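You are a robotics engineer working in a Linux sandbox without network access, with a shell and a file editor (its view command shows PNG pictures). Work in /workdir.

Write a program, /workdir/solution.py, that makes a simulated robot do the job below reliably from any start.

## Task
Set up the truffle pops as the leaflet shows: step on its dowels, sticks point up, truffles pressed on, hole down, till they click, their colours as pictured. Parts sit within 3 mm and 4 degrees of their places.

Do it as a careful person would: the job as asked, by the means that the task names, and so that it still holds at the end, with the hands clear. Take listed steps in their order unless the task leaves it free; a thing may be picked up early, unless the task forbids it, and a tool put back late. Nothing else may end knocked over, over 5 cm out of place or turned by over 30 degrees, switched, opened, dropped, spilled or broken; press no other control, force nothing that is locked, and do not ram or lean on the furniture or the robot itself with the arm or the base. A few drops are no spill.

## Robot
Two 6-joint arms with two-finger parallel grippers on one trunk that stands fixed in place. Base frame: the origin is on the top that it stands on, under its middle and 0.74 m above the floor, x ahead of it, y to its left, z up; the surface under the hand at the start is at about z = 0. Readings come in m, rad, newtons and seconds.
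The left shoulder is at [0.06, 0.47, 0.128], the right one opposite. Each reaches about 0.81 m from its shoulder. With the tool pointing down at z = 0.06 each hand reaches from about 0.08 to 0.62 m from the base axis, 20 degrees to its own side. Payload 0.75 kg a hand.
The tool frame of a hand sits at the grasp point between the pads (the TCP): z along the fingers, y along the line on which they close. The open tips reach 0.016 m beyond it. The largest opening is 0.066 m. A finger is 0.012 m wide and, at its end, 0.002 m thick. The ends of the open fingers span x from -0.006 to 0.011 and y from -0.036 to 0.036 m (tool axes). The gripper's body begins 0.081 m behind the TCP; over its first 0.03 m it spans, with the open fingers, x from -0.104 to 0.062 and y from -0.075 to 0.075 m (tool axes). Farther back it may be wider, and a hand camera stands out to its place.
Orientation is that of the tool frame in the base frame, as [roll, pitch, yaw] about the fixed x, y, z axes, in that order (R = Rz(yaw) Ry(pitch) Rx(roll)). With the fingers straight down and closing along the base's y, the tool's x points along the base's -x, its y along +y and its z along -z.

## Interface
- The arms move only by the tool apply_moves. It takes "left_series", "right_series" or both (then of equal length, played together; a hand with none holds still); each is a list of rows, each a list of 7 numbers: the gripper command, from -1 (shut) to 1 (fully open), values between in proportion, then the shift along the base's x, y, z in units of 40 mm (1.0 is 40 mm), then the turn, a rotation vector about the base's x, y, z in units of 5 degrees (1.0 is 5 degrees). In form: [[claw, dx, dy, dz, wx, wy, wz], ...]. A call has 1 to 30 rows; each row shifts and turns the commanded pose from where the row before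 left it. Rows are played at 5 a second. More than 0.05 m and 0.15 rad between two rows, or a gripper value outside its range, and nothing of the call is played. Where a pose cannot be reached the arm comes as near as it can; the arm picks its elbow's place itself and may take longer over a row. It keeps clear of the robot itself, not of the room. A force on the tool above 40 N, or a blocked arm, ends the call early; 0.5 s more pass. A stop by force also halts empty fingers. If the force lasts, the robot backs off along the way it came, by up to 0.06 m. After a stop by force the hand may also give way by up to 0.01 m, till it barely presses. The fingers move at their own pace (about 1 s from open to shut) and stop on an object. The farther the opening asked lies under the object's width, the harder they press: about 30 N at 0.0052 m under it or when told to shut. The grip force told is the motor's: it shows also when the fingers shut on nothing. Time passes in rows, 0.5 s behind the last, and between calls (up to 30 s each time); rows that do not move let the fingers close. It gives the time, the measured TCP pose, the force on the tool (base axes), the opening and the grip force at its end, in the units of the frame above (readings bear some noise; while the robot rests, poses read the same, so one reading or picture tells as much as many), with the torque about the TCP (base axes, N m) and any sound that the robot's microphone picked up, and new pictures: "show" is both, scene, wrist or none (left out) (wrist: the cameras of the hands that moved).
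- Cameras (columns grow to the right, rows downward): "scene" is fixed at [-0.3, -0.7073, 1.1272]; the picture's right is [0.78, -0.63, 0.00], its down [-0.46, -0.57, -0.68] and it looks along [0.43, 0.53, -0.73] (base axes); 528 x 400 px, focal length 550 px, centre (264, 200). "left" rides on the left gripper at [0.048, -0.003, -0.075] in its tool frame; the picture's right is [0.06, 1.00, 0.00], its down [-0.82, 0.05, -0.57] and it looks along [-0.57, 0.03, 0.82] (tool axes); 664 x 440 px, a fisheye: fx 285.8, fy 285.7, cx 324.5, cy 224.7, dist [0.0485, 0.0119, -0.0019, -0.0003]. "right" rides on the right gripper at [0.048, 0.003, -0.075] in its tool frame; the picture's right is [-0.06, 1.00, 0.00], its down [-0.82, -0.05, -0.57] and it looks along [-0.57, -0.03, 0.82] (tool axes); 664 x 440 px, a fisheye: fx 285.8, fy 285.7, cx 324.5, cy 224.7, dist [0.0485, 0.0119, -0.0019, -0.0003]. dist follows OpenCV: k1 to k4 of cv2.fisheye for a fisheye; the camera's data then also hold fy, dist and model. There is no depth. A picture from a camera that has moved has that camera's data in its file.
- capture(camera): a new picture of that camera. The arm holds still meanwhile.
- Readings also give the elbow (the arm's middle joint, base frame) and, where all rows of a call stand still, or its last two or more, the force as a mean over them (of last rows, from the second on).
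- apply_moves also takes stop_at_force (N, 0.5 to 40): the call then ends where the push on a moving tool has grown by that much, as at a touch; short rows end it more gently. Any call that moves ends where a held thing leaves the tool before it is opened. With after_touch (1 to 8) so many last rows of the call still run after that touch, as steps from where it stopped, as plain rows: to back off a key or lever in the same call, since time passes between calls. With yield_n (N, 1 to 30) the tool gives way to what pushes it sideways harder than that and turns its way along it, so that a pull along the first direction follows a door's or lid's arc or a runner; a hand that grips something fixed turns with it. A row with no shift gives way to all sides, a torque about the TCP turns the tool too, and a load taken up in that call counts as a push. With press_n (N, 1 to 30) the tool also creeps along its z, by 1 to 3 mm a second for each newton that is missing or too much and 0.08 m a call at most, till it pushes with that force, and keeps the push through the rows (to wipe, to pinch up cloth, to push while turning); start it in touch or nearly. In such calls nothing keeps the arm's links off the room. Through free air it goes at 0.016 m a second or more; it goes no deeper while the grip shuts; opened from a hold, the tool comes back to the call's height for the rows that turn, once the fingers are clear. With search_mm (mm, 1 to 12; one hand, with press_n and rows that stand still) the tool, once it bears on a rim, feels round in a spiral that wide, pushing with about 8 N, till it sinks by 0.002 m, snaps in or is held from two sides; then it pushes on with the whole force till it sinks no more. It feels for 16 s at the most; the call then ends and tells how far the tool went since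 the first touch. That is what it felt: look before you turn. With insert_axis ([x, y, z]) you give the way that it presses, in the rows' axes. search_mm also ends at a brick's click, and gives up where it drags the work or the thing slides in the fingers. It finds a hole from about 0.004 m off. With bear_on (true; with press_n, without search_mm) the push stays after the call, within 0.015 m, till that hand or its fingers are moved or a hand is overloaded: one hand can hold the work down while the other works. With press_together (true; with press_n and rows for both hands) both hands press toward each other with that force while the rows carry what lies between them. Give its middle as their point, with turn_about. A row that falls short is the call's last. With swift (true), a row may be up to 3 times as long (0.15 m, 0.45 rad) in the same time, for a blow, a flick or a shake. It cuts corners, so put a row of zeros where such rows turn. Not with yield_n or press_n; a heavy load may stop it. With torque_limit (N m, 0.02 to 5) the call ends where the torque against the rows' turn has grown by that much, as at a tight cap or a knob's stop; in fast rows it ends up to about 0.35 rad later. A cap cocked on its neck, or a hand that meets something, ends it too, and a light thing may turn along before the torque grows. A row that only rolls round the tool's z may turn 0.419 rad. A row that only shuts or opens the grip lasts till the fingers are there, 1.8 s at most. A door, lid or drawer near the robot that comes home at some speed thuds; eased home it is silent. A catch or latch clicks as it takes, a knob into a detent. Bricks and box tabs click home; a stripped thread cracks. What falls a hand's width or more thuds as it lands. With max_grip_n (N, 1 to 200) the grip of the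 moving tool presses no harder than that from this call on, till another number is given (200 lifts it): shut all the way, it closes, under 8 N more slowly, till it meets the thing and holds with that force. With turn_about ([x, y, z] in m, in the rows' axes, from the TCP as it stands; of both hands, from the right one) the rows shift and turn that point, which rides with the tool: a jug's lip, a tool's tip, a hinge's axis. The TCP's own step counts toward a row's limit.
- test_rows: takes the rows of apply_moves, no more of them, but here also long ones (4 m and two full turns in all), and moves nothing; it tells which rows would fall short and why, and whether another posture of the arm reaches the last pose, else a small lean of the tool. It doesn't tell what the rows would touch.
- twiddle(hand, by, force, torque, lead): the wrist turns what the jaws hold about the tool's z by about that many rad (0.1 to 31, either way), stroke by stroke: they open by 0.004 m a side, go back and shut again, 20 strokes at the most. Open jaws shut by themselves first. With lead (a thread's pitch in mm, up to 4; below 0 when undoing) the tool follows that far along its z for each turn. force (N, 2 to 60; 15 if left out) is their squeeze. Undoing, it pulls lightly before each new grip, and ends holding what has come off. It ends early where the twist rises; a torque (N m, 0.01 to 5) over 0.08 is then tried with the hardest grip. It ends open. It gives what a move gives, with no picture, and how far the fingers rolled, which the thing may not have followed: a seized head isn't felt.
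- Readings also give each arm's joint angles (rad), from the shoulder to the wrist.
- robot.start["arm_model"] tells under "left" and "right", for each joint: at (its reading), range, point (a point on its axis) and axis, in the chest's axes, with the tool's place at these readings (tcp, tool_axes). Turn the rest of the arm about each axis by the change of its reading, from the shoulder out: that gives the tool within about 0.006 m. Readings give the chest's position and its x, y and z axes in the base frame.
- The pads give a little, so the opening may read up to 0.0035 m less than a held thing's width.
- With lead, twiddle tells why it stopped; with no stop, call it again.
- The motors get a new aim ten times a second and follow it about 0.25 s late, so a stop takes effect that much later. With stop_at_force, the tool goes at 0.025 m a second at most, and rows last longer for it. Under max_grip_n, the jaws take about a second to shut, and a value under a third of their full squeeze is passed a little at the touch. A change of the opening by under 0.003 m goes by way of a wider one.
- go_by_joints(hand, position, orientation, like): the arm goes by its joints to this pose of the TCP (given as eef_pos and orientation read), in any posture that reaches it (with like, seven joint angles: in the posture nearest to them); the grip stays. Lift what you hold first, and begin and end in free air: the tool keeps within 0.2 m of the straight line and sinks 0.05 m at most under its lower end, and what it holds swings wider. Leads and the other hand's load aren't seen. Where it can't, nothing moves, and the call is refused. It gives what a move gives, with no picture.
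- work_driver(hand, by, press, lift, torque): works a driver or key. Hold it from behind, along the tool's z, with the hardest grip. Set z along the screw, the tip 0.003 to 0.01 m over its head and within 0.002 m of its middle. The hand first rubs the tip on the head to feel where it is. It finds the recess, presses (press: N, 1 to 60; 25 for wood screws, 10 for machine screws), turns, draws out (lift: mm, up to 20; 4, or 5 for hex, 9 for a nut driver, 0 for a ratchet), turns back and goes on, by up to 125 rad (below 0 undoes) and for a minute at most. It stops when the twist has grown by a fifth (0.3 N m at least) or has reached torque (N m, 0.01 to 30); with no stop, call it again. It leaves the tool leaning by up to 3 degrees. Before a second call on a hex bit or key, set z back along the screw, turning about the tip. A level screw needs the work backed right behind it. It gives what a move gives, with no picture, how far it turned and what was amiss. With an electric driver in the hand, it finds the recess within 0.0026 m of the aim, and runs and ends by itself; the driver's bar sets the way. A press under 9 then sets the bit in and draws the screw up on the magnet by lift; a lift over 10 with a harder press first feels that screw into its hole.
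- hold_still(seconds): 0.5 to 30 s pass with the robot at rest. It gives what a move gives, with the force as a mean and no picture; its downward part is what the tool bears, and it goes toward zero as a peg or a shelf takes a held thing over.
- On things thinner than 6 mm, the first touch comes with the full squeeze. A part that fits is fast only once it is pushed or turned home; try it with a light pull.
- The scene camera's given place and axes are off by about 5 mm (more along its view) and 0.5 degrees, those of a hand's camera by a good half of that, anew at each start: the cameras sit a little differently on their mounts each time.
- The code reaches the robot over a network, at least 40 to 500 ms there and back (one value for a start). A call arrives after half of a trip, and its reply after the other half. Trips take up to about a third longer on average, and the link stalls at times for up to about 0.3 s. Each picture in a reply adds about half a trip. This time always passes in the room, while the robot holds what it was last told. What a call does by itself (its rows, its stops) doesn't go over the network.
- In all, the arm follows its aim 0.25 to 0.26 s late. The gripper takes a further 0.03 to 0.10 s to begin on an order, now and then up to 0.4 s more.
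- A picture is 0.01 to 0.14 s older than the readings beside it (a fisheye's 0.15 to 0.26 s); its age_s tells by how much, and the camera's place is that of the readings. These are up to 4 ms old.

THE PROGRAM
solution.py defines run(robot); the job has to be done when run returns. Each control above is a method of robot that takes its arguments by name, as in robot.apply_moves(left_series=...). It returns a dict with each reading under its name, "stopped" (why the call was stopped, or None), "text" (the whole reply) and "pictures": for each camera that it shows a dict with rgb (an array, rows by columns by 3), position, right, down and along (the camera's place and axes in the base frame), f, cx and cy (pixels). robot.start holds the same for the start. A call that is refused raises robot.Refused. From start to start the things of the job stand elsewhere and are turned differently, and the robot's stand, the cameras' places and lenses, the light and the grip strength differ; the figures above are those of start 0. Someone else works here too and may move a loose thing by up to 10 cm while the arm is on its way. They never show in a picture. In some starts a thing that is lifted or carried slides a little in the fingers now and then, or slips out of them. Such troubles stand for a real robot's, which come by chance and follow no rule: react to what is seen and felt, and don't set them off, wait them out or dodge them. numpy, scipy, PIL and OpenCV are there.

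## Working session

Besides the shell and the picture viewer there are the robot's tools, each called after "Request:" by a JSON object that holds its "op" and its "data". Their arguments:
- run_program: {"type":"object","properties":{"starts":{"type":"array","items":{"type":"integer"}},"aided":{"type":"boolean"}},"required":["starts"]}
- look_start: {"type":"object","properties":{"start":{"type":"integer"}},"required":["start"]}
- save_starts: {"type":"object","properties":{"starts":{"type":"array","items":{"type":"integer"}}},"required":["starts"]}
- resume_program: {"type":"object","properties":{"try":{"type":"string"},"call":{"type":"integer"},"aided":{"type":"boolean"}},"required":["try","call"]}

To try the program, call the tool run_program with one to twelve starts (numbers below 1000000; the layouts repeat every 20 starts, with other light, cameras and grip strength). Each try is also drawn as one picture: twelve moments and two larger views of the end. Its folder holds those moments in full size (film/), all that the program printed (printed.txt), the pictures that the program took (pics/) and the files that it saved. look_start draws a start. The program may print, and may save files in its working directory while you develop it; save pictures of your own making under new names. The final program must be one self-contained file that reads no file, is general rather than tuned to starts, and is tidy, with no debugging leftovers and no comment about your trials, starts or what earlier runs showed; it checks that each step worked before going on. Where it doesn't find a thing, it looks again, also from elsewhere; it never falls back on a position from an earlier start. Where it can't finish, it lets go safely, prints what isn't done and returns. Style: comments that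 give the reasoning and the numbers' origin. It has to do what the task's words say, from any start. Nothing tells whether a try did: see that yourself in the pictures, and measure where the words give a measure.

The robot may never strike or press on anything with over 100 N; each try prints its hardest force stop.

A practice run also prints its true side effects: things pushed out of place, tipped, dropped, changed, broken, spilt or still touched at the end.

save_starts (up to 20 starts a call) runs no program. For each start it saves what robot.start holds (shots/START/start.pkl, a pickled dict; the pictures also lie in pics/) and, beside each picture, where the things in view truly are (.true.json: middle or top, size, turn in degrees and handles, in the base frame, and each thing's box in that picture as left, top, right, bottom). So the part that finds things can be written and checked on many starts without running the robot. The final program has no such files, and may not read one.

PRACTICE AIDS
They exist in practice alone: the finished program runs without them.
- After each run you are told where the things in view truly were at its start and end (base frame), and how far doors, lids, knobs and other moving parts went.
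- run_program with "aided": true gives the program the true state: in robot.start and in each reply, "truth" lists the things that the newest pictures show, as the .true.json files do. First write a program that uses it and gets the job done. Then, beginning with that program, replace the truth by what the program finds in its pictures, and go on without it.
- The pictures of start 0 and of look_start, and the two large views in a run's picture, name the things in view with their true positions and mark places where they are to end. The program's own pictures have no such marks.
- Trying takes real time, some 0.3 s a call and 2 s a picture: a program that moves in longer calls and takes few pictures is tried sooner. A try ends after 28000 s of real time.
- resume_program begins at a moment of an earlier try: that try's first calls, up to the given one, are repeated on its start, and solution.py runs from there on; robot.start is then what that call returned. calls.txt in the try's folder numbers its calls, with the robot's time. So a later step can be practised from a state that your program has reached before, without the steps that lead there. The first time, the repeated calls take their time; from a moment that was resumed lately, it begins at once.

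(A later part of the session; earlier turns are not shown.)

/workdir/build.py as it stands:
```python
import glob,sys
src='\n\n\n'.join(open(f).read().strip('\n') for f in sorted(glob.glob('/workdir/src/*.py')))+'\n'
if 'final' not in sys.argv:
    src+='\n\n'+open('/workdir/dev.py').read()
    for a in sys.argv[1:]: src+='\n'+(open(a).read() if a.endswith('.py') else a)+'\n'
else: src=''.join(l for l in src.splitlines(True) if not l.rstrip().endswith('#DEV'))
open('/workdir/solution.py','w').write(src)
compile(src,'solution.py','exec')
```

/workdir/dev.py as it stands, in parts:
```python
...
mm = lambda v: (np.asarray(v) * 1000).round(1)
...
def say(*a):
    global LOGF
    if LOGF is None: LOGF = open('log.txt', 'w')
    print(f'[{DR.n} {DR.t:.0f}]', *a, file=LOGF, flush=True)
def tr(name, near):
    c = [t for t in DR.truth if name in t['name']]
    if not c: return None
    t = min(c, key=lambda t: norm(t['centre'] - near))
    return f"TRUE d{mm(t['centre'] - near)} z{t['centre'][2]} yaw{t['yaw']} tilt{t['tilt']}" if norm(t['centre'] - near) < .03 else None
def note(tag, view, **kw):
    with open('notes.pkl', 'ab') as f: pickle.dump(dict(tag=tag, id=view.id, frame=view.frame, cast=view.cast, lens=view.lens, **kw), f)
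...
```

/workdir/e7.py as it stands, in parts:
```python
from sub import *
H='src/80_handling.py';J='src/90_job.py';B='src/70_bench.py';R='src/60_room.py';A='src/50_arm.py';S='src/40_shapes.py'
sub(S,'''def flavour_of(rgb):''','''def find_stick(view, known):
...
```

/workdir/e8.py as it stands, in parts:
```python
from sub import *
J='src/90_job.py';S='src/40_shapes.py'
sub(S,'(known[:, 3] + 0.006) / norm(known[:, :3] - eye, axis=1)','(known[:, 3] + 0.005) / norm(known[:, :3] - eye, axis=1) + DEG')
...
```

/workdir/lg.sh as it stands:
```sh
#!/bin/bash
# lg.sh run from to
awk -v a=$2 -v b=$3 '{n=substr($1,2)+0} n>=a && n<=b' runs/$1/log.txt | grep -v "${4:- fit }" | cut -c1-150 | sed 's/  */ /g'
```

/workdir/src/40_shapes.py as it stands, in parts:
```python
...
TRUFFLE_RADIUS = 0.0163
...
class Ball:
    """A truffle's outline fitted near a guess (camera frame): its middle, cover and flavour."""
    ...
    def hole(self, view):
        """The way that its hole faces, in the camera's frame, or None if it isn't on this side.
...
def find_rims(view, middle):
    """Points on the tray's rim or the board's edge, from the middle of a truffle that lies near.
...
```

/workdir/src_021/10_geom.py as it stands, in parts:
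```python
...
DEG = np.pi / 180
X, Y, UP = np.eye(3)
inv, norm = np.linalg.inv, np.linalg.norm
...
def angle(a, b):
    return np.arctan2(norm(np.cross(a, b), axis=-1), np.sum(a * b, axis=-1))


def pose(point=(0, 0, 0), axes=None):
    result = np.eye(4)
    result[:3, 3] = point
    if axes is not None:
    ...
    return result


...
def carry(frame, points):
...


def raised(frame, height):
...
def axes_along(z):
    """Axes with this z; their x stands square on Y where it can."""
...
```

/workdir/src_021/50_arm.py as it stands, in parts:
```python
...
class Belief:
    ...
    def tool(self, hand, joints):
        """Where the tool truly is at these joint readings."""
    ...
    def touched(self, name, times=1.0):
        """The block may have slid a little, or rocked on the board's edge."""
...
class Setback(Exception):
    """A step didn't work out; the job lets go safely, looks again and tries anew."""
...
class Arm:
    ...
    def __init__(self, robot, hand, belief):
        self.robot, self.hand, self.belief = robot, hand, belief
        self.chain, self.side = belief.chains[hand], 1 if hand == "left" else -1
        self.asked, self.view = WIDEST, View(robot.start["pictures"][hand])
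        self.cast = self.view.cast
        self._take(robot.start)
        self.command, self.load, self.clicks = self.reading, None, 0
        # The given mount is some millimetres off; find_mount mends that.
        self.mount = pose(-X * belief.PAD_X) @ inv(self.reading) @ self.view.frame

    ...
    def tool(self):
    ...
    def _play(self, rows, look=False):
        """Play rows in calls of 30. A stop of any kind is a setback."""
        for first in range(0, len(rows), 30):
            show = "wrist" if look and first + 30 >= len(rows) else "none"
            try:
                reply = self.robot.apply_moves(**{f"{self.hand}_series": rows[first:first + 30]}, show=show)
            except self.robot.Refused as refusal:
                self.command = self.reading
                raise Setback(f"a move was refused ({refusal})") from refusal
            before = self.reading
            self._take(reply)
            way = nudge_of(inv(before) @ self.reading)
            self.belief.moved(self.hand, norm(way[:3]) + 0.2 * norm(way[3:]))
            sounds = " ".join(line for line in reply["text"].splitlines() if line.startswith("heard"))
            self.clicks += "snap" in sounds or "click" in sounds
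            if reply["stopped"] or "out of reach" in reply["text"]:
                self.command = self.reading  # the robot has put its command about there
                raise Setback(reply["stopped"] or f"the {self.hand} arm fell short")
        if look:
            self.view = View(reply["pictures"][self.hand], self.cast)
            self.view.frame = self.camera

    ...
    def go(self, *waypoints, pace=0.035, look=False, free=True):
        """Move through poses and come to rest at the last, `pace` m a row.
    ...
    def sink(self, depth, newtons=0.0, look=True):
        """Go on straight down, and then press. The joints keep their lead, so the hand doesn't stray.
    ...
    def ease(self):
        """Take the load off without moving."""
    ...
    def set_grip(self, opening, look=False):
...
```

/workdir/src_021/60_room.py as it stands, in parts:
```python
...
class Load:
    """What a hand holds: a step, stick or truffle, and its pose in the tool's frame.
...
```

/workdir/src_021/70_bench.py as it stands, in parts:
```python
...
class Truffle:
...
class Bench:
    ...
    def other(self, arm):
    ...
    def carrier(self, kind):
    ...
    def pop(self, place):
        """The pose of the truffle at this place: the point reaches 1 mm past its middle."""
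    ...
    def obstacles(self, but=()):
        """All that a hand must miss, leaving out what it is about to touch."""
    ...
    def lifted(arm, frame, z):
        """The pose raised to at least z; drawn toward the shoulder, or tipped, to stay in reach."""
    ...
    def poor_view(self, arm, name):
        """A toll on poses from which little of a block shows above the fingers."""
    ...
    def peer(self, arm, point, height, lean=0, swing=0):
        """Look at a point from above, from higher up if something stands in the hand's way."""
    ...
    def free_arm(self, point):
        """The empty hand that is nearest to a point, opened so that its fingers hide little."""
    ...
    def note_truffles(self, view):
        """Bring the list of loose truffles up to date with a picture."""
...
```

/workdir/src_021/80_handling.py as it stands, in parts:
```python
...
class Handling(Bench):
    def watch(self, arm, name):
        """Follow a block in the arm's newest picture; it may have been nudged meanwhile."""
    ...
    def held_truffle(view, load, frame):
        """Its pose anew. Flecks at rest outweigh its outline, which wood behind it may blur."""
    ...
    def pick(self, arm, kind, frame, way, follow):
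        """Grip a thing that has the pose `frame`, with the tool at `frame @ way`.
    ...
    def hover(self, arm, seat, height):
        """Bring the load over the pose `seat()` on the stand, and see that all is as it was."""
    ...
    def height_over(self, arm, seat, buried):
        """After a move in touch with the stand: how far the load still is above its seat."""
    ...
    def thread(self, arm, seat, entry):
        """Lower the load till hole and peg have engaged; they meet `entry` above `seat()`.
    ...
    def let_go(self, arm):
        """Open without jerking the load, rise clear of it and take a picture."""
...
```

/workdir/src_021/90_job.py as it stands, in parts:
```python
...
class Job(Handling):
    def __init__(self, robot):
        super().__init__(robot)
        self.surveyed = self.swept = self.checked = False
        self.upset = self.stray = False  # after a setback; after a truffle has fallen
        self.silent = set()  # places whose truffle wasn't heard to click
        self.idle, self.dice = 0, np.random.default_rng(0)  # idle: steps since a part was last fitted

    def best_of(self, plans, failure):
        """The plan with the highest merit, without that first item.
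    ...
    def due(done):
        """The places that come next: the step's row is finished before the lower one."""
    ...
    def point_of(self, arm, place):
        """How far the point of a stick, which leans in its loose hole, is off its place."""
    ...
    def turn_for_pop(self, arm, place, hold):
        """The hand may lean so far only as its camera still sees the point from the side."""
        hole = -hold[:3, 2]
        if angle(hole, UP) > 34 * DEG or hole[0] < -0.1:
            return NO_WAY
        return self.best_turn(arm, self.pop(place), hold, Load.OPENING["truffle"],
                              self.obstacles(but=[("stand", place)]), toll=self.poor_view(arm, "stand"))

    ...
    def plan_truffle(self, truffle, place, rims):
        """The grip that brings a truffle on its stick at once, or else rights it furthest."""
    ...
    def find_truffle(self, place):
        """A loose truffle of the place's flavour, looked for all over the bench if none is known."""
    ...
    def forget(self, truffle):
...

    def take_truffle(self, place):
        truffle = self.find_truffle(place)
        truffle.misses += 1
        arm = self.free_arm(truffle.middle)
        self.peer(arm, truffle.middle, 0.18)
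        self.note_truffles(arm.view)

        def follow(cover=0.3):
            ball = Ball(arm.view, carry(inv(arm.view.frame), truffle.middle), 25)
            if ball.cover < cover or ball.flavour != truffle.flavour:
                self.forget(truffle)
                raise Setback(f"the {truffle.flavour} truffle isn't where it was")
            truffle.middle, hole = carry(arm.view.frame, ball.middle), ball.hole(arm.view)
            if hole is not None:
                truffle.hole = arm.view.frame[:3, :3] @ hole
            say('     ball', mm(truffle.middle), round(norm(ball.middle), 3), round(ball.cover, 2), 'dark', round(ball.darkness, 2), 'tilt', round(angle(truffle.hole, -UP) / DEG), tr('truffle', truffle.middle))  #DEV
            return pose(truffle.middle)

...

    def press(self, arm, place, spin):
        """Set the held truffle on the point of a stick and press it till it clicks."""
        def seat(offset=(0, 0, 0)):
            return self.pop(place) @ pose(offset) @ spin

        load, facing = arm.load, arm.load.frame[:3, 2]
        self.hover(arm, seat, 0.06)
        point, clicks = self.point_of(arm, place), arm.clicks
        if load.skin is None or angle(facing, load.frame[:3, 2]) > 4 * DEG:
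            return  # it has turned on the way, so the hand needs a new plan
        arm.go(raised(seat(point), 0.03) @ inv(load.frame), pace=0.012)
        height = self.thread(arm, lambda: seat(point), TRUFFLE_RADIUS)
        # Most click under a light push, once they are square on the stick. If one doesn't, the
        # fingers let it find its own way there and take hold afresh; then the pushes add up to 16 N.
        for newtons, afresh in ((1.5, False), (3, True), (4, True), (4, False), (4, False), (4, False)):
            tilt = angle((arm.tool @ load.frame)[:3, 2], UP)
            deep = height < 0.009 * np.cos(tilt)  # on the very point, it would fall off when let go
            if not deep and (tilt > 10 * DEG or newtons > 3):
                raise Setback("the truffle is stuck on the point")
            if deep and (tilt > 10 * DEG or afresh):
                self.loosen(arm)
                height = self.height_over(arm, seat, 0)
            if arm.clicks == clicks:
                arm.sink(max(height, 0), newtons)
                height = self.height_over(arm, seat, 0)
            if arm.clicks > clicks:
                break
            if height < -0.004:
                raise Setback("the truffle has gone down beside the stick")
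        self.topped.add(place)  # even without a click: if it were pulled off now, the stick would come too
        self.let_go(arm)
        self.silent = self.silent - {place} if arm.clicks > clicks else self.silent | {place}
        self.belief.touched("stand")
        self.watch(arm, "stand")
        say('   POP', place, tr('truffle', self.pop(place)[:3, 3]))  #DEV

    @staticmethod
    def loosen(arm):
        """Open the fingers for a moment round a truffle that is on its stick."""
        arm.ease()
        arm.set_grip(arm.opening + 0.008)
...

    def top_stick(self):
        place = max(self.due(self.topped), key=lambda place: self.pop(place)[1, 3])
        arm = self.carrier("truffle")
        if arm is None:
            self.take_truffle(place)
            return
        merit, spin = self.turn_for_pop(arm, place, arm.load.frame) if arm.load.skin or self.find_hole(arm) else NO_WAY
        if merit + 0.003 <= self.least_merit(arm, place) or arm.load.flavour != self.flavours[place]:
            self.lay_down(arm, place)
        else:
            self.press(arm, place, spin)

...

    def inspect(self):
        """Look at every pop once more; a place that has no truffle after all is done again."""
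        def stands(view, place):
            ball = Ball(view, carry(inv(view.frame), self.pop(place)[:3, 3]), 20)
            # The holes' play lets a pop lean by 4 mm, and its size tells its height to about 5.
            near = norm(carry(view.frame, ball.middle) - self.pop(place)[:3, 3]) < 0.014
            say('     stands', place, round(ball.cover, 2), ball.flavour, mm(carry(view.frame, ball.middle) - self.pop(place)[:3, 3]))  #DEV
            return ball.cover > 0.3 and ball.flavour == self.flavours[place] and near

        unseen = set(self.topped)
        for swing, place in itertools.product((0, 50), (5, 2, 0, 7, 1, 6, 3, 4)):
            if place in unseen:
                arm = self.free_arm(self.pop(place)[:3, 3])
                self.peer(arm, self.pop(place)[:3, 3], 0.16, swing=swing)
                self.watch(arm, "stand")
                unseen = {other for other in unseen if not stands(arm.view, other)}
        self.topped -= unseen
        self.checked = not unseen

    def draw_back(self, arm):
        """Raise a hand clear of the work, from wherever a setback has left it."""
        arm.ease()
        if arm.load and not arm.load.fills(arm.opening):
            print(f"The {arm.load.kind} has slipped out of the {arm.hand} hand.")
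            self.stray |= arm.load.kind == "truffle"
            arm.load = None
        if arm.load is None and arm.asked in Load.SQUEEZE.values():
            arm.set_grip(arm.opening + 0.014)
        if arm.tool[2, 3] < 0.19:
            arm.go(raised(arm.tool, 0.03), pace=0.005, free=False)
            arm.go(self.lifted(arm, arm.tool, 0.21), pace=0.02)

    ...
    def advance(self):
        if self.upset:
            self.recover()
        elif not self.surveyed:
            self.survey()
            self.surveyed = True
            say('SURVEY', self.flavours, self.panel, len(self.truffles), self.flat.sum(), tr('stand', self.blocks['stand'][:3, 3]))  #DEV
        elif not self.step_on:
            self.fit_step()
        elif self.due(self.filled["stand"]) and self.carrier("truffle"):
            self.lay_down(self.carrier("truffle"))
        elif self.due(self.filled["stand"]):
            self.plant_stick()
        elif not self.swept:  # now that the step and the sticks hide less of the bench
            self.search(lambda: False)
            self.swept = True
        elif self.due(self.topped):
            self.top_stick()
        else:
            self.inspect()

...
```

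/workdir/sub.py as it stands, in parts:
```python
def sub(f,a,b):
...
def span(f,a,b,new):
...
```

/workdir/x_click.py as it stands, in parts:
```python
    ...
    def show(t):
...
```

View /workdir/v/m.png

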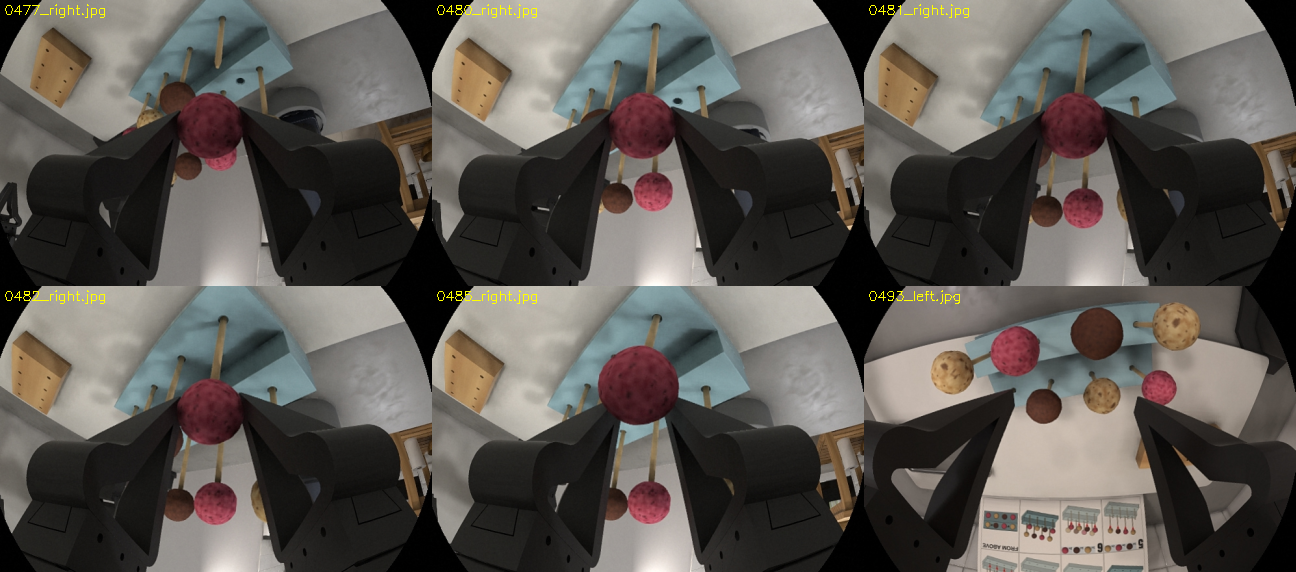

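```bash
cd /workdir && cat > e.py <<'EOF'
from sub import *
f='src/50_arm.py'
sub(f,'self.command, self.load, self.clicks = self.reading, None, 0','self.command, self.load, self.clicked = self.reading, None, False')
sub(f,'self.clicks += "snap" in sounds or "click" in sounds','self.clicked |= "snap" in sounds or "click" in sounds')
f='src/90_job.py'
sub(f,'''        self.silent = set()  # places whose truffle wasn't heard to click
''','''        self.pending = None  # the place whose truffle has been offered up, till it is heard to click
        self.silent = set()  # places where no pressing brought that about
''')
sub(f,'''                              self.obstacles(but=[("stand", place)]), toll=self.poor_view(arm, "stand"))''',
'''                              self.obstacles(but=[("stand", place), ("pop", place)]), toll=self.poor_view(arm, "stand"))''')
span(f,'    def take_truffle(self, place):','        self.forget(truffle)\n        arm.load.frame','''    def follow_truffle(self, arm, truffle, cover=0.3):
        """A truffle's pose anew, from the arm's newest picture; `cover` of its outline must show."""
        ball = Ball(arm.view, carry(inv(arm.view.frame), truffle.middle), 25)
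        if ball.cover < cover or ball.flavour != truffle.flavour:
            self.forget(truffle)
            raise Setback(f"the {truffle.flavour} truffle isn't where it was")
        truffle.middle, hole = carry(arm.view.frame, ball.middle), ball.hole(arm.view)
        if hole is not None:
            truffle.hole = arm.view.frame[:3, :3] @ hole
        say('     ball', mm(truffle.middle), round(norm(ball.middle), 3), round(ball.cover, 2), 'dark', round(ball.darkness, 2), 'tilt', round(angle(truffle.hole, -UP) / DEG), tr('truffle', truffle.middle))  #DEV
        return pose(truffle.middle)

    def take_truffle(self, place):
        truffle = self.find_truffle(place)
        truffle.misses += 1
        arm = self.free_arm(truffle.middle)
        self.peer(arm, truffle.middle, 0.18)
        self.note_truffles(arm.view)
        self.follow_truffle(arm, truffle, cover=0.5)  # no finger hides it yet
        note('rims', arm.view, middle=truffle.middle, rims=find_rims(arm.view, truffle.middle))  #DEV
        arm, way = self.plan_truffle(truffle, place, find_rims(arm.view, truffle.middle))
        say('TRUFFLE', arm.hand, truffle.flavour, '->', place, 'lean', round(np.arctan2(-way[2, 0], -way[2, 2]) / DEG))  #DEV
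        self.pick(arm, "truffle", pose(truffle.middle), way, lambda: self.follow_truffle(arm, truffle))
''')
span(f,'    def press(self, arm, place, spin):','    def top_stick(self):','''    def press(self, arm, place, spin):
        """Set the held truffle on the point of a stick and press it home."""
        def seat(offset=(0, 0, 0)):
            return self.pop(place) @ pose(offset) @ spin

        load, facing = arm.load, arm.load.frame[:3, 2]
        self.hover(arm, seat, 0.06)
        point = self.point_of(arm, place)
        if load.skin is None or angle(facing, load.frame[:3, 2]) > 4 * DEG:
            return  # it has turned on the way, so the hand needs a new plan
        arm.go(raised(seat(point), 0.03) @ inv(load.frame), pace=0.012)
        self.pending = place
        arm.clicked = self.other(arm).clicked = False
        self.thread(arm, lambda: seat(point), TRUFFLE_RADIUS)
        self.click_home(arm, place)

    def impaled(self, arm):
        """Whether the held truffle is well down its stick.

        It then stays there if it is let go, but might take the stick along if it were lifted.
        """
        off = inv(self.pop(self.pending)) @ arm.tool @ arm.load.frame
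        return arm.clicked or -0.004 < off[2, 3] < 0.009 * off[2, 2] and norm(off[:3, 3]) < 0.013

    def click_home(self, arm, place):
        """Push the truffle down its stick till it clicks, and let go.

        Most click under a light push, once they are square on the stick. If one doesn't, the
        fingers let it find its own way there and take hold afresh; then the pushes add up to 16 N.
        """
        def seat():
            return self.pop(place)

        for newtons, afresh in ((1.5, False), (3, True), (4, True), (4, False), (4, False), (4, False)):
            off = inv(seat()) @ arm.tool @ arm.load.frame
            height, cocked = off[2, 3], angle(off[:3, 2], UP) > 10 * DEG
            balk(self, arm, newtons)  #DEV
            if not self.impaled(arm) and (cocked or newtons > 3 or height < 0):
                raise Setback("the truffle doesn't go down its stick")
            if not arm.clicked and self.impaled(arm) and (cocked or afresh):
                self.loosen(arm)
                height = self.height_over(arm, seat, 0)
            if arm.clicked:
                break
            arm.sink(max(height, 0), newtons)
            self.height_over(arm, seat, 0)
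        self.topped.add(place)
        self.let_go(arm)
        if arm.clicked:
            self.pending = None
            self.silent.discard(place)
        self.belief.touched("stand")
        self.watch(arm, "stand")
        say('   POP', place, tr('truffle', self.pop(place)[:3, 3]))  #DEV

    def loosen(self, arm):
        """Open the fingers round a truffle that is on its stick, and take hold where it comes to rest."""
        load, grip = arm.load, UP * Load.GRIP["truffle"][1]
        load.skin = None
        arm.ease()
        arm.set_grip(arm.opening + 0.008, look=True)
        for _ in range(2):
            miss = (arm.mount @ self.held_truffle(arm.view, load, inv(arm.mount) @ load.frame))[:3, 3] - grip
            say('   LOOSE', mm(miss))  #DEV
            load.frame = pose(grip, axes_along(arm.tool[2, :3]))
            if norm(miss[[0, 2]]) < 0.003:
                break
            arm.go(arm.tool @ pose(miss), pace=0.003, look=True, free=False)
        arm.set_grip(Load.SQUEEZE["truffle"], look=True)

    def press_again(self):
        """A truffle has left the fingers over its stick. If it sits there unclicked, grip and press it."""
        place = self.pending
        if not self.seen_topped({place}):
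            self.topped.discard(place)
            self.pending, self.stray = None, True
            raise Setback(f"the truffle isn't on the stick at place {place + 1}")
        if place not in self.topped:
            self.topped.add(place)
        elif any(arm.clicked for arm in self.arms):
            self.pending = None
        elif self.idle > 5:
            self.silent.add(place)
            self.pending = None
        else:
            holds = [Load.hold("truffle", lean) for lean in (5, 12, 20, 28)]
            plans = [(*self.turn_for_pop(arm, place, hold), arm, hold) for arm in self.arms for hold in holds]
            spin, arm, hold = self.best_of(plans, f"no hand reaches place {place + 1}")
            truffle = Truffle(self.pop(place)[:3, 3], self.flavours[place])
            way = pose(axes=self.pop(place)[:3, :3]) @ spin @ inv(hold)
            say('AGAIN', arm.hand, place)  #DEV
            self.pick(arm, "truffle", pose(truffle.middle), way, lambda: self.follow_truffle(arm, truffle))
            arm.load.flavour = truffle.flavour
            self.height_over(arm, lambda: self.pop(place), 0)
            self.click_home(arm, place)

''')
sub(f,'''        arm = self.carrier("truffle")
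        if arm is None:
            self.take_truffle(place)''','''        arm, self.pending = self.carrier("truffle"), None
        if arm is None:
            self.take_truffle(place)''')
sub(f,'''    def inspect(self):
        """Look at every pop once more; a place that has no truffle after all is done again."""
''','''    def seen_topped(self, places):
        """Those of these places on whose stick a truffle of the right flavour is seen."""
''')
sub(f,'        unseen = set(self.topped)\n','        unseen = places\n')
sub(f,'''        self.topped -= unseen
        self.checked = not unseen
''','''        return places - unseen

    def inspect(self):
        """Look at every pop once more; a place that has no truffle after all is done again."""
        self.topped = self.seen_topped(self.topped)
        self.checked = not self.due(self.topped)
''')
sub(f,'''            self.stray |= arm.load.kind == "truffle"
            arm.load = None
''','''            self.stray |= arm.load.kind == "truffle" and self.pending is None
            arm.load = None
        if arm is self.carrier("truffle") and self.pending is not None and self.impaled(arm):
            arm.load = None
''')
sub(f,'''        elif self.due(self.topped):
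            self.top_stick()''','''        elif self.pending is not None and not self.carrier("truffle"):
            self.press_again()
        elif self.due(self.topped):
            self.top_stick()''')
open('dev.py','a').write('''BALK = []
def balk(job, arm, newtons):
    # practice: leave a truffle half way down its stick
    if BALK and not arm.clicked:
        mode = BALK.pop(0); say('BALK', mode)
        if mode is None: return
        arm.sink(.003); job.height_over(arm, lambda: job.pop(job.pending), 0)
        if mode == 'side':
            arm.go(arm.tool @ pose([-.008, 0, 0]), pace=.003, free=False, look=True); job.height_over(arm, lambda: job.pop(job.pending), 0); job.loosen(arm); job.height_over(arm, lambda: job.pop(job.pending), 0); return
        raise Setback('balked')
''')
EOF
python3 e.py && python3 build.py "BALK=['stop',None,'side','stop',None,'side','stop',None,'stop',None]" "RESUME='021_start102/ck/$(ls runs/021_start102/ck | sed 's/.pkl//' | sort -n | awk '$1<=477' | tail -1).pkl'" && ls runs/021_start102/ck | sed 's/.pkl//' | sort -n | tr '\n' ' ' | cut -c1-400; grep -n "TRUFFLE" runs/021_start102/log.txt | head -3;  grep -n "TRUFFLE" runs/021_start111/log.txt | head -2; ls runs/021_start111/ck | sed 's/.pkl//' | sort -n | tr '\n' ' '
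```

```text
0 18 35 54 70 87 104 123 137 155 169 186 197 211 221 238 247 261 272 287 298 314 323 338 348 364 374 387 397 414 423 439 448 463 472 485 496 498 501 519 525 543 549 567 573 589 592 610 616 632 635 653 659 677 683 701 707 723 726 742 745 761 764 782 786 804 810 826 829 
282:[188 487] TRUFFLE left almond -> 3 lean 28
308:[214 562] TRUFFLE right cocoa -> 2 lean 28
339:[240 636] TRUFFLE left raspberry -> 1 lean 5
301:[198 452] TRUFFLE right almond -> 0 lean 20
315:[222 505] TRUFFLE left almond -> 0 lean 28
0 18 36 55 74 90 107 126 145 163 179 196 205 220 230 244 253 267 276 291 300 313 322 339 348 363 372 385 394 409 
```

```bash
cd /workdir && python3 build.py "Arm.clicked=False;Job.pending=None" "RESUME='021_start102/ck/472.pkl'"
```

```text
(no output)
```

Request:
{"op": "resume_program", "data": {"try": "021_start102", "call": 472, "aided": true}}

```text
start 102: the program ran to its end; ended at 1318 s after 21 calls; force stops 0; side effects: none; picture: runs/022_start102/film.png
truly, at the start (base frame, m): pop stand middle [0.165, 0.086, 0.034], turned 101.0 degrees; upper step middle [0.384, 0.057, 0.029], turned -90.0 degrees; pop stick middle [0.304, 0.36, 0.07], turned -90.0 degrees; pop stick middle [0.304, 0.318, 0.07], turned -90.0 degrees; pop stick middle [0.304, 0.276, 0.07], turned -90.0 degrees; pop stick middle [0.304, 0.234, 0.07], turned -90.0 degrees; pop stick middle [0.354, 0.36, 0.07], turned -90.0 degrees; pop stick middle [0.354, 0.318, 0.07], turned -90.0 degrees; pop stick middle [0.354, 0.276, 0.07], turned -90.0 degrees; pop stick middle [0.354, 0.234, 0.07], turned -90.0 degrees; raspberry truffle middle [0.318, 0.13, 0.029], turned -83.0 degrees; cocoa truffle middle [0.471, -0.195, 0.029], turned -165.0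 degrees; almond truffle middle [0.196, -0.219, 0.029], turned 51.0 degrees; raspberry truffle middle [0.297, -0.312, 0.033], turned -71.0 degrees; almond truffle middle [0.455, -0.288, 0.029], turned 159.0 degrees; raspberry truffle middle [0.201, -0.434, 0.015], turned 172.0 degrees
truly, at the end (base frame, m): pop stand middle [0.164, 0.086, 0.034], turned 101.0 degrees; upper step middle [0.136, 0.081, 0.055], turned -79.0 degrees; pop stick middle [0.119, 0.161, 0.102], turned -147.0 degrees; pop stick middle [0.129, 0.107, 0.102], turned -91.0 degrees; pop stick middle [0.209, 0.01, 0.072], turned -111.0 degrees; pop stick middle [0.196, 0.065, 0.072], turned -114.0 degrees; pop stick middle [0.176, 0.172, 0.072], turned -143.0 degrees; pop stick middle [0.186, 0.118, 0.072], turned -88.0 degrees; pop stick middle [0.139, 0.054, 0.102], turned -92.0 degrees; pop stick middle [0.149, 0.001, 0.102], turned -90.0 degrees; raspberry truffle middle [0.136, 0.054, 0.151], turned -132.0 degrees; cocoa truffle middle [0.126, 0.107, 0.151], turned -64.0 degrees; almond truffle middle [0.146, 0.002, 0.151], turned 134.0 degrees; raspberry truffle middle [0.174, 0.173, 0.121], turned -89.0 degrees; almond truffle middle [0.183, 0.118, 0.121], turned 49.0 degrees; raspberry truffle middle [0.21, 0.008, 0.122], turned 158.0 degrees
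The truffle pops are set up.
```

```bash
cd /workdir; ./lg.sh 022_start102 0 2000; python3 build.py "Arm.clicked=False;Job.pending=None" "BALK=['stop',None,'side',None,'stop',None,'side','stop',None,'stop',None]" "RESUME='021_start111/ck/196.pkl'"
```

```text
[475 1264] hole left 0 0.96 0.3271443 TRUE d[1.4 3. 1.2] z0.256 yaw104.0 tilt46
[475 1264] hole off [ 3.4 3.7 -2.1] tilt 47
[477 1273] point 4 [ 4.4 4.4 -0.2] 0.49 0.36 TRUE d[ 0.5 -0.7 2.9] z0.075 yaw-111.0 tilt5
[479 1278] settle [-1.3 -1.5 -0.7]
[480 1280] settle [-1.3 1.2 1. ]
[481 1283] settle [0.7 0.2 0.9]
[482 1286] over [0.9 0.5 6.7] [-0.7 0.7 -0.3] [0.8 1.1 2.9] TRUE d[-2.7 1.5 -0.1] z0.127 yaw158.0 tilt2
[483 1288] >> heard: snap
[483 1288] over [6.2 8. 2.3] [-1.7 1. 45. ] [1.6 1.5 4.2] TRUE d[-2.2 0.8 -0.9] z0.121 yaw158.0 tilt4
[486 1293] POP 4 TRUE d[ 0.5 -2.4 2.5] z0.122 yaw158.0 tilt2
[488 1305] stands 0 0.17 None [ 8.6 21.3 28.2]
[488 1305] stands 1 1.0 raspberry [-4.6 0.1 1.6]
[488 1305] stands 2 0.38 cocoa [-7.4 -0.8 -4.8]
[488 1305] stands 3 0.0 None [ 0. 0. -0.]
[488 1305] stands 4 1.0 raspberry [ 1.4 -3.2 1.3]
[488 1305] stands 5 1.0 cocoa [-4.9 0.8 2.9]
[488 1305] stands 6 0.58 almond [-4.7 0.2 0.1]
[488 1305] stands 7 0.0 None [0. 0. 0.]
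[489 1308] stands 0 1.0 almond [-4.9 0.6 2.1]
[489 1308] stands 3 0.0 None [ 0. -0. 0.]
[489 1308] stands 7 0.0 None [ 0. -0. 0.]
[490 1312] stands 3 1.0 almond [-3.4 1.8 2.6]
[490 1312] stands 7 1.0 raspberry [-3.5 2.2 1.9]
[493 1318] END True {'holder': set(), 'stand': {0, 1, 2, 3, 4, 5, 6, 7}} {0, 1, 2, 3, 4, 5, 6, 7} cpu 6.471374239
```

Request:
{"op": "resume_program", "data": {"try": "021_start111", "call": 196, "aided": true}}

```text
start 111: the program ran to its end; ended at 1165 s after 293 calls; force stops 0; side effects: none; picture: runs/023_start111/film.png
truly, at the start (base frame, m): pop stand middle [0.299, 0.072, 0.034], turned -90.0 degrees; upper step middle [0.439, 0.072, 0.029], turned -90.0 degrees; pop stick middle [0.359, 0.375, 0.07], turned -90.0 degrees; pop stick middle [0.359, 0.333, 0.07], turned -90.0 degrees; pop stick middle [0.359, 0.291, 0.07], turned -90.0 degrees; pop stick middle [0.359, 0.249, 0.07], turned -90.0 degrees; pop stick middle [0.409, 0.375, 0.07], turned -90.0 degrees; pop stick middle [0.409, 0.333, 0.07], turned -90.0 degrees; pop stick middle [0.409, 0.291, 0.07], turned -90.0 degrees; pop stick middle [0.409, 0.249, 0.07], turned -90.0 degrees; raspberry truffle middle [0.485, -0.222, 0.029], turned 96.0 degrees; cocoa truffle middle [0.486, -0.081, 0.029], turned -105.0 degrees; almond truffle middle [0.36, -0.225, 0.033], turned -134.0 degrees; raspberry truffle middle [0.493, 0.027, 0.029], turned -89.0 degrees; almond truffle middle [0.473, -0.34, 0.029], turned -96.0 degrees; raspberry truffle middle [0.214, 0.029, 0.029], turned 89.0 degrees
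truly, at the end (base frame, m): pop stand middle [0.299, 0.072, 0.034], turned -90.0 degrees; upper step middle [0.328, 0.072, 0.055], turned -90.0 degrees; pop stick middle [0.328, -0.007, 0.102], turned -138.0 degrees; pop stick middle [0.33, 0.046, 0.102], turned -112.0 degrees; pop stick middle [0.326, 0.099, 0.102], turned -53.0 degrees; pop stick middle [0.329, 0.155, 0.102], turned -104.0 degrees; pop stick middle [0.268, 0.098, 0.072], turned -60.0 degrees; pop stick middle [0.27, 0.047, 0.072], turned -90.0 degrees; pop stick middle [0.271, -0.008, 0.072], turned -89.0 degrees; raspberry truffle middle [0.273, -0.007, 0.121], turned 125.0 degrees; cocoa truffle middle [0.332, 0.047, 0.151], turned -77.0 degrees; almond truffle middle [0.33, 0.156, 0.151], turned -118.0 degrees; raspberry truffle middle [0.268, 0.157, 0.121], turned -87.0 degrees; almond truffle middle [0.327, -0.005, 0.151], turned -40.0 degrees; raspberry truffle middle [0.324, 0.098, 0.151], turned 13.0 degrees; cocoa truffle middle [0.267, 0.097, 0.121], turned 173.0 degrees
Setback: balked.
Setback: balked.
Setback: balked.
Setback: balked.
The truffle pops are set up.
```

```bash
cd /workdir; ./lg.sh 023_start111 0 2000 | grep -v "skin\|settle\|merit\| hole \|stands" | cut -c1-130 | grep -v " ball .*z0.0"
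```

```text
[198 452] TRUFFLE right almond -> 0 lean 20
[203 463] grip truffle tries 1 miss [-1. -0.1 0.4] opening 0.0295
[208 476] LAY [ 230. -120. 29.] tilt 0
[216 496] laid [ 230.2 -117.1 30.3] [-0.4 0.4 6.7] TRUE d[ 1.8 3.1 -1.3] z0.029 yaw-119.0 tilt1
[219 500] lies TRUE d[ 2.8 3.1 -1.3] z0.029 yaw-119.0 tilt0
[221 504] TRUFFLE left almond -> 0 lean 28
[227 522] grip truffle tries 1 miss [-0.4 -1.1 -1.3] opening 0.0295
[234 546] point 0 [-0.3 0.6 -0. ] 0.43 0.3 TRUE d[-0.9 3.4 0. ] z0.102 yaw-105.0 tilt0
[239 557] over [-0.3 -0.2 7.6] [ 0.2 -0. -0.2] [ 0.3 -2.3 3.6] TRUE d[-1. 2.5 -2.1] z0.156 yaw-119.0 tilt2
[239 557] BALK stop
[240 559] over [-0.3 0.8 4.9] [ 0.3 0.1 45. ] [ 0.4 -0.6 1.7] TRUE d[-0.6 2.6 -1.5] z0.154 yaw-119.0 tilt2
[240 559] SETBACK balked 
[249 576] AGAIN left 0
[251 580] ball [333.7 151. 153.4] 0.139 1.0 dark 0.76 tilt 0 TRUE d[-1.7 3. -0.4] z0.153 yaw-119.0 tilt3
[252 582] ball [333.5 151. 152.9] 0.099 0.96 dark 1.02 tilt 0 TRUE d[-1.5 3. 0.1] z0.153 yaw-119.0 tilt3
[253 584] ball [333.6 151.2 153. ] 0.089 1.0 dark 0.98 tilt 0 TRUE d[-1.6 2.8 0. ] z0.153 yaw-119.0 tilt3
[254 585] ball [333.5 151.2 152.8] 0.088 1.0 dark 0.99 tilt 0 TRUE d[-1.5 2.8 0.2] z0.153 yaw-119.0 tilt3
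[255 587] grip truffle tries 2 miss [-0.8 -1.4 1.2] opening 0.0299
[255 587] ball [333.9 152.8 152.9] 0.087 0.83 dark 1.03 tilt 0 TRUE d[-1.9 3.2 -0.9] z0.152 yaw-118.0 tilt3
[255 587] over [-3.2 3.7 2.9] [ 0.6 0. 90.6] [-0.5 1.3 -0.8] TRUE d[-2. 3.3 -1.2] z0.152 yaw-118.0 tilt3
[255 587] BALK None
[256 589] >> heard: snap
[256 589] over [-2.4 4.1 1.3] [ 0.6 -0.5 90.5] [ 3.8 -5.3 4.9] TRUE d[-1.7 3.2 -0.6] z0.151 yaw-118.0 tilt3
[259 593] POP 0 TRUE d[0.7 5.7 0.6] z0.151 yaw-118.0 tilt2
[261 597] TRUFFLE left raspberry -> 1 lean 12
[266 609] grip truffle tries 1 miss [-1.1 -0.6 -0.1] opening 0.031
[273 634] point 1 [-0.3 -0. -0. ] 0.45 0.42 TRUE d[-1.3 4.8 0.3] z0.102 yaw-60.0 tilt0
[280 650] over [-0.1 0.2 7.8] [ 0.5 0.2 -0.1] [-0.4 -1.1 2.1] TRUE d[-1.8 2.4 -1.5] z0.157 yaw13.0 tilt2
[280 650] BALK side
[281 652] over [-0.3 0.6 5.1] [ 0.4 0.3 14.8] [ 0.3 -1.7 2.5] TRUE d[-2.1 2.3 -1.9] z0.154 yaw13.0 tilt2
[282 654] over [6. 2.4 5.8] [ 0.2 0.4 14.5] [-4.3 6.4 -3. ] TRUE d[-2.1 2.8 -0.8] z0.156 yaw13.0 tilt2
[284 657] LOOSE [ 2.7 -0.4 3. ]
[285 658] LOOSE [ 0.8 -0.2 -0.5]
[286 660] over [3.8 0.8 2.2] [ 0. 0.2 14.7] [ 0.1 -0.6 -0.4] TRUE d[-1.8 2.6 -0.2] z0.153 yaw13.0 tilt3
[287 662] >> heard: snap
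[287 662] over [6. 2.4 0.4] [ 0.7 -0.9 14.8] [ 0.9 -0.8 7. ] TRUE d[-2.1 2.3 -0.3] z0.151 yaw13.0 tilt3
[290 666] POP 1 TRUE d[-2.9 4. 0.1] z0.151 yaw14.0 tilt1
[292 675] TRUFFLE right cocoa -> 2 lean 28
[297 685] grip truffle tries 1 miss [-0.7 -0. 0.4] opening 0.0306
[305 710] point 2 [ 0.3 -0. -0. ] 0.49 0.35 TRUE d[-0.1 3.1 -0.1] z0.102 yaw-109.0 tilt0
[307 714] load moved [ 0.1 -0.1 -0.1] [-0.6 -0.8 -6.4]
[309 719] load moved [-0. 0. -0.] [ 3.4 1.1 -0.3]
[310 722] over [0.8 0. 7.6] [ 3.8 1.2 -0.7] [0.7 1.6 3.2] TRUE d[-0.4 3.3 0.4] z0.159 yaw-76.0 tilt4
[310 722] BALK None
[311 724] >> heard: snap
[311 724] over [-1.3 0.7 -0.5] [ 0.1 5.6 149.4] [2.2 4.4 7.1] TRUE d[-1.1 3.6 0.2] z0.151 yaw-76.0 tilt4
[314 729] POP 2 TRUE d[ 3. 4.3 -0.1] z0.151 yaw-76.0 tilt2
[316 735] TRUFFLE right almond -> 3 lean 12
[321 744] grip truffle tries 1 miss [-0.5 -0.7 1.4] opening 0.031
[328 770] point 3 [-0.3 -0.3 -0. ] 0.5 0.4 TRUE d[0.3 3.9 0.1] z0.102 yaw-135.0 tilt0
[332 778] over [-0.5 1.3 7.2] [ 0. -0.1 0.1] [ 7.3 11.9 1.5] TRUE d[-0. 3.9 -2.2] z0.156 yaw-39.0 tilt3
[332 778] BALK stop
[333 780] over [-0.2 -1.8 4.2] [ 0.2 0.1 150.2] [ 7.8 12.2 2.9] TRUE d[ 0.6 4.1 -2.4] z0.153 yaw-39.0 tilt3
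[333 780] SETBACK balked 
[344 809] AGAIN right 3
[346 812] ball [328.5 -9.2 154.5] 0.142 0.92 dark 0.78 tilt 0 TRUE d[-0.5 4.2 -1.5] z0.153 yaw-39.0 tilt2
[347 814] ball [328. -9.1 153.9] 0.092 0.96 dark 1.06 tilt 0 TRUE d[-0. 4.1 -0.9] z0.153 yaw-39.0 tilt2
[348 816] ball [328.2 -9. 153.6] 0.09 1.0 dark 1.05 tilt 0 TRUE d[-0.2 4. -0.6] z0.153 yaw-39.0 tilt2
[349 818] grip truffle tries 1 miss [-0.5 -1.4 -1.9] opening 0.0299
[349 818] ball [326.6 -9.2 153.4] 0.09 0.75 dark 1.06 tilt 0 TRUE d[ 0.4 4.2 -0.4] z0.153 yaw-39.0 tilt3
[349 818] over [-2.5 -2. 2.6] [ 0.5 -0.2 90.5] [ 1.9 2.4 -1.1] TRUE d[ 0. 4.1 -0.6] z0.153 yaw-39.0 tilt3
[349 818] BALK None
[350 819] >> heard: snap
[350 819] over [-3.3 -1.9 1.1] [ 0.8 -0.1 90.5] [3.1 5.5 3. ] TRUE d[-0.3 4.3 -1.1] z0.151 yaw-39.0 tilt3
[353 824] POP 3 TRUE d[-2.1 6.5 -0. ] z0.151 yaw-39.0 tilt2
[355 833] TRUFFLE left raspberry -> 4 lean 28
[361 844] grip truffle tries 2 miss [-1.5 0.7 -0. ] opening 0.0302
[369 868] load moved [-0.6 0. 0.1] [-0.2 -0.8 2.6]
[369 868] point 4 [-0.3 0.6 -0. ] 0.49 0.53 TRUE d[-2.8 2.7 0. ] z0.072 yaw-90.0 tilt0
[375 882] over [ 1.1 -0.3 6.4] [0.1 0.3 0.1] [ 1.6 -0.3 3. ] TRUE d[-1.4 1.4 -1.3] z0.126 yaw-88.0 tilt1
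[375 882] BALK side
[376 884] over [1.5 1.8 4.1] [-0.2 0.5 45.1] [ 1. -0.5 3.2] TRUE d[-1.2 1.6 -0.8] z0.124 yaw-88.0 tilt0
[377 886] over [4.4 4.2 5.7] [-0.3 0.4 45.4] [ 0.4 1.9 -1.2] TRUE d[-1.3 1.4 -0.7] z0.126 yaw-88.0 tilt0
[379 889] LOOSE [ 7.3 1.6 -1.6]
[380 890] LOOSE [-0.2 0.5 0.4]
[381 892] over [-0.4 0.9 2.5] [ 0.4 -0.1 43. ] [ 2. -3.5 -0.3] TRUE d[-0.8 1.5 -0.6] z0.123 yaw-87.0 tilt1
[382 894] >> heard: snap
[382 894] over [0.9 1.6 0.6] [ 0.3 -0.9 43. ] [0.8 1.7 6. ] TRUE d[-1.2 0.9 -0.5] z0.121 yaw-87.0 tilt1
[385 899] POP 4 TRUE d[-1.9 5.7 -0.2] z0.121 yaw-87.0 tilt2
[387 905] ball [ 290.3 -239.2 30.8] 0.181 1.0 dark 1.0 tilt 0 None
[387 905] TRUFFLE right cocoa -> 5 lean 28
[389 910] ball [ 290.1 -239.1 29.6] 0.133 1.0 dark 1.03 tilt 0 None
[390 912] ball [ 290.6 -238.9 29.2] 0.098 1.0 dark 0.94 tilt 0 None
[391 914] ball [ 290. -238.9 29. ] 0.091 0.92 dark 0.99 tilt 0 None
[392 916] grip truffle tries 1 miss [-0.5 -0.1 -0.2] opening 0.0306
[392 916] ball [ 291.2 -238.6 29.1] 0.092 0.62 dark 0.97 tilt 0 None
[400 941] point 5 [-0.3 0.6 -0. ] 0.49 0.48 TRUE d[-1. 2.5 -0.2] z0.072 yaw-60.0 tilt0
[405 952] over [-1.1 0.4 8.5] [-0.2 -0.3 -0.3] [0.9 3.8 3.3] None
[405 952] BALK stop
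[406 954] over [ 0.1 -0.3 6.8] [ 0.3 -0.3 134.6] [0.9 1.4 2.6] None
[406 954] SETBACK balked 
[415 977] AGAIN left 5
[417 984] ball [268.6 95.5 124. ] 0.131 0.96 dark 1.02 tilt 0 None
[418 986] ball [268.8 95.2 123.1] 0.093 1.0 dark 1.02 tilt 0 None
[419 988] ball [268.3 95.9 123.2] 0.087 0.75 dark 1.03 tilt 0 None
[420 990] grip truffle tries 1 miss [-0. -0.2 0.4] opening 0.031
[420 990] ball [268.3 97.2 123.3] 0.087 0.62 dark 1.03 tilt 0 None
[420 990] over [-0.1 -2.3 1.9] [ 0.4 0.1 90.6] [ 0. 3.1 -0.1] None
[420 990] BALK None
[421 992] >> heard: snap
[421 992] over [ 1.3 -2. 1. ] [ 0.2 -0.4 90.4] [ 1.1 -3.5 2.2] None
[424 996] POP 5 None
[427 1004] ball [ 417.2 -377.4 16.3] 0.195 1.0 dark 0.84 tilt 0 None
[427 1004] TRUFFLE right almond -> 6 lean 20
[429 1011] ball [ 416.9 -377.8 15.6] 0.137 1.0 dark 0.81 tilt 0 None
[430 1013] ball [ 417.2 -378.3 15.1] 0.099 1.0 dark 1.0 tilt 0 None
[431 1014] ball [ 416.8 -378. 15.4] 0.092 1.0 dark 1.03 tilt 0 None
[432 1016] grip truffle tries 1 miss [-0.8 -0.1 0.2] opening 0.031
[432 1016] ball [ 418.3 -378.3 15.2] 0.092 0.71 dark 1.01 tilt 0 None
[440 1040] point 6 [-0.3 0.6 -0. ] 0.47 0.42 TRUE d[-1.1 1.9 -0.2] z0.072 yaw-89.0 tilt0
[443 1047] over [-0.6 1.2 9. ] [-0.5 -0.3 -0.4] [1.2 0.8 3.7] None
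[443 1047] BALK stop
[444 1048] over [-1.2 -0.6 5.3] [ 0. -0.7 134.7] [0.5 1.1 2.9] None
[444 1048] SETBACK balked 
[453 1072] AGAIN right 6
[455 1082] ball [271.3 45.5 124.1] 0.133 1.0 dark 0.9 tilt 0 None
[456 1084] ball [271.3 45.5 124.3] 0.097 1.0 dark 1.01 tilt 0 None
[457 1086] ball [270.9 45.3 123.5] 0.091 1.0 dark 0.98 tilt 0 None
[458 1087] grip truffle tries 1 miss [0.9 1. 0.4] opening 0.031
[458 1087] ball [271.1 45.9 123.5] 0.091 0.83 dark 0.99 tilt 0 None
[458 1087] over [-2.7 -0.1 2. ] [ 0.5 -0.2 90.5] [1. 4.9 2.3] None
[458 1087] BALK None
[459 1089] >> heard: snap
[459 1089] over [-2.5 0.5 0.3] [ 0.9 -0.6 90.5] [2.4 7.2 6.2] None
[462 1094] POP 6 None
[464 1100] TRUFFLE right raspberry -> 7 lean 20
[469 1110] grip truffle tries 1 miss [-0.5 -0.9 0.8] opening 0.0306
[476 1135] point 7 [-0.3 1.3 -0. ] 0.47 0.43 TRUE d[-1.1 1.8 -0.2] z0.072 yaw-89.0 tilt0
[480 1144] over [0.2 0.5 6.8] [ 0.2 0.1 -0.2] [0.4 1.8 3.1] TRUE d[ 0. 3.5 -1.9] z0.126 yaw125.0 tilt1
[481 1146] >> heard: snap
[481 1146] over [-1.9 2.2 1. ] [ 0.5 0.1 134.8] [1.6 1.5 7.8] TRUE d[ 0.2 3.7 -1.1] z0.121 yaw125.0 tilt2
[484 1151] POP 7 TRUE d[ 3. 3.8 -0.1] z0.121 yaw125.0 tilt2
[489 1165] END True {'holder': set(), 'stand': {0, 1, 2, 3, 4, 5, 6, 7}} {0, 1, 2, 3, 4, 5, 6, 7} cpu 60.804225822
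```

```bash
cd /workdir; ls v | head -50
```

```text
a.png
b.png
m.png
m2.png
scenes0.png
scenes1.png
scenes2.png
scenes3.png
```

```bash
cd /workdir && ls runs/021_start111/film | head -20; python3 - <<'EOF'
import cv2,glob
f=sorted(glob.glob('/workdir/runs/021_start111/film/*'))
im=cv2.imread(f[-3]);print(f[-3],im.shape)
im=cv2.imread('/workdir/runs/021_start111/film.png')[600:1000,50:590]
cv2.imwrite('/workdir/v/a.png',cv2.resize(im,None,fx=2.6,fy=2.6,interpolation=cv2.INTER_CUBIC))
EOF
```

```text
00_0s.png
01_40s.png
02_77s.png
03_117s.png
04_166s.png
05_234s.png
06_322s.png
07_449s.png
08_623s.png
09_732s.png
10_856s.png
11_998s.png
/workdir/runs/021_start111/film/09_732s.png (400, 640, 3)
```

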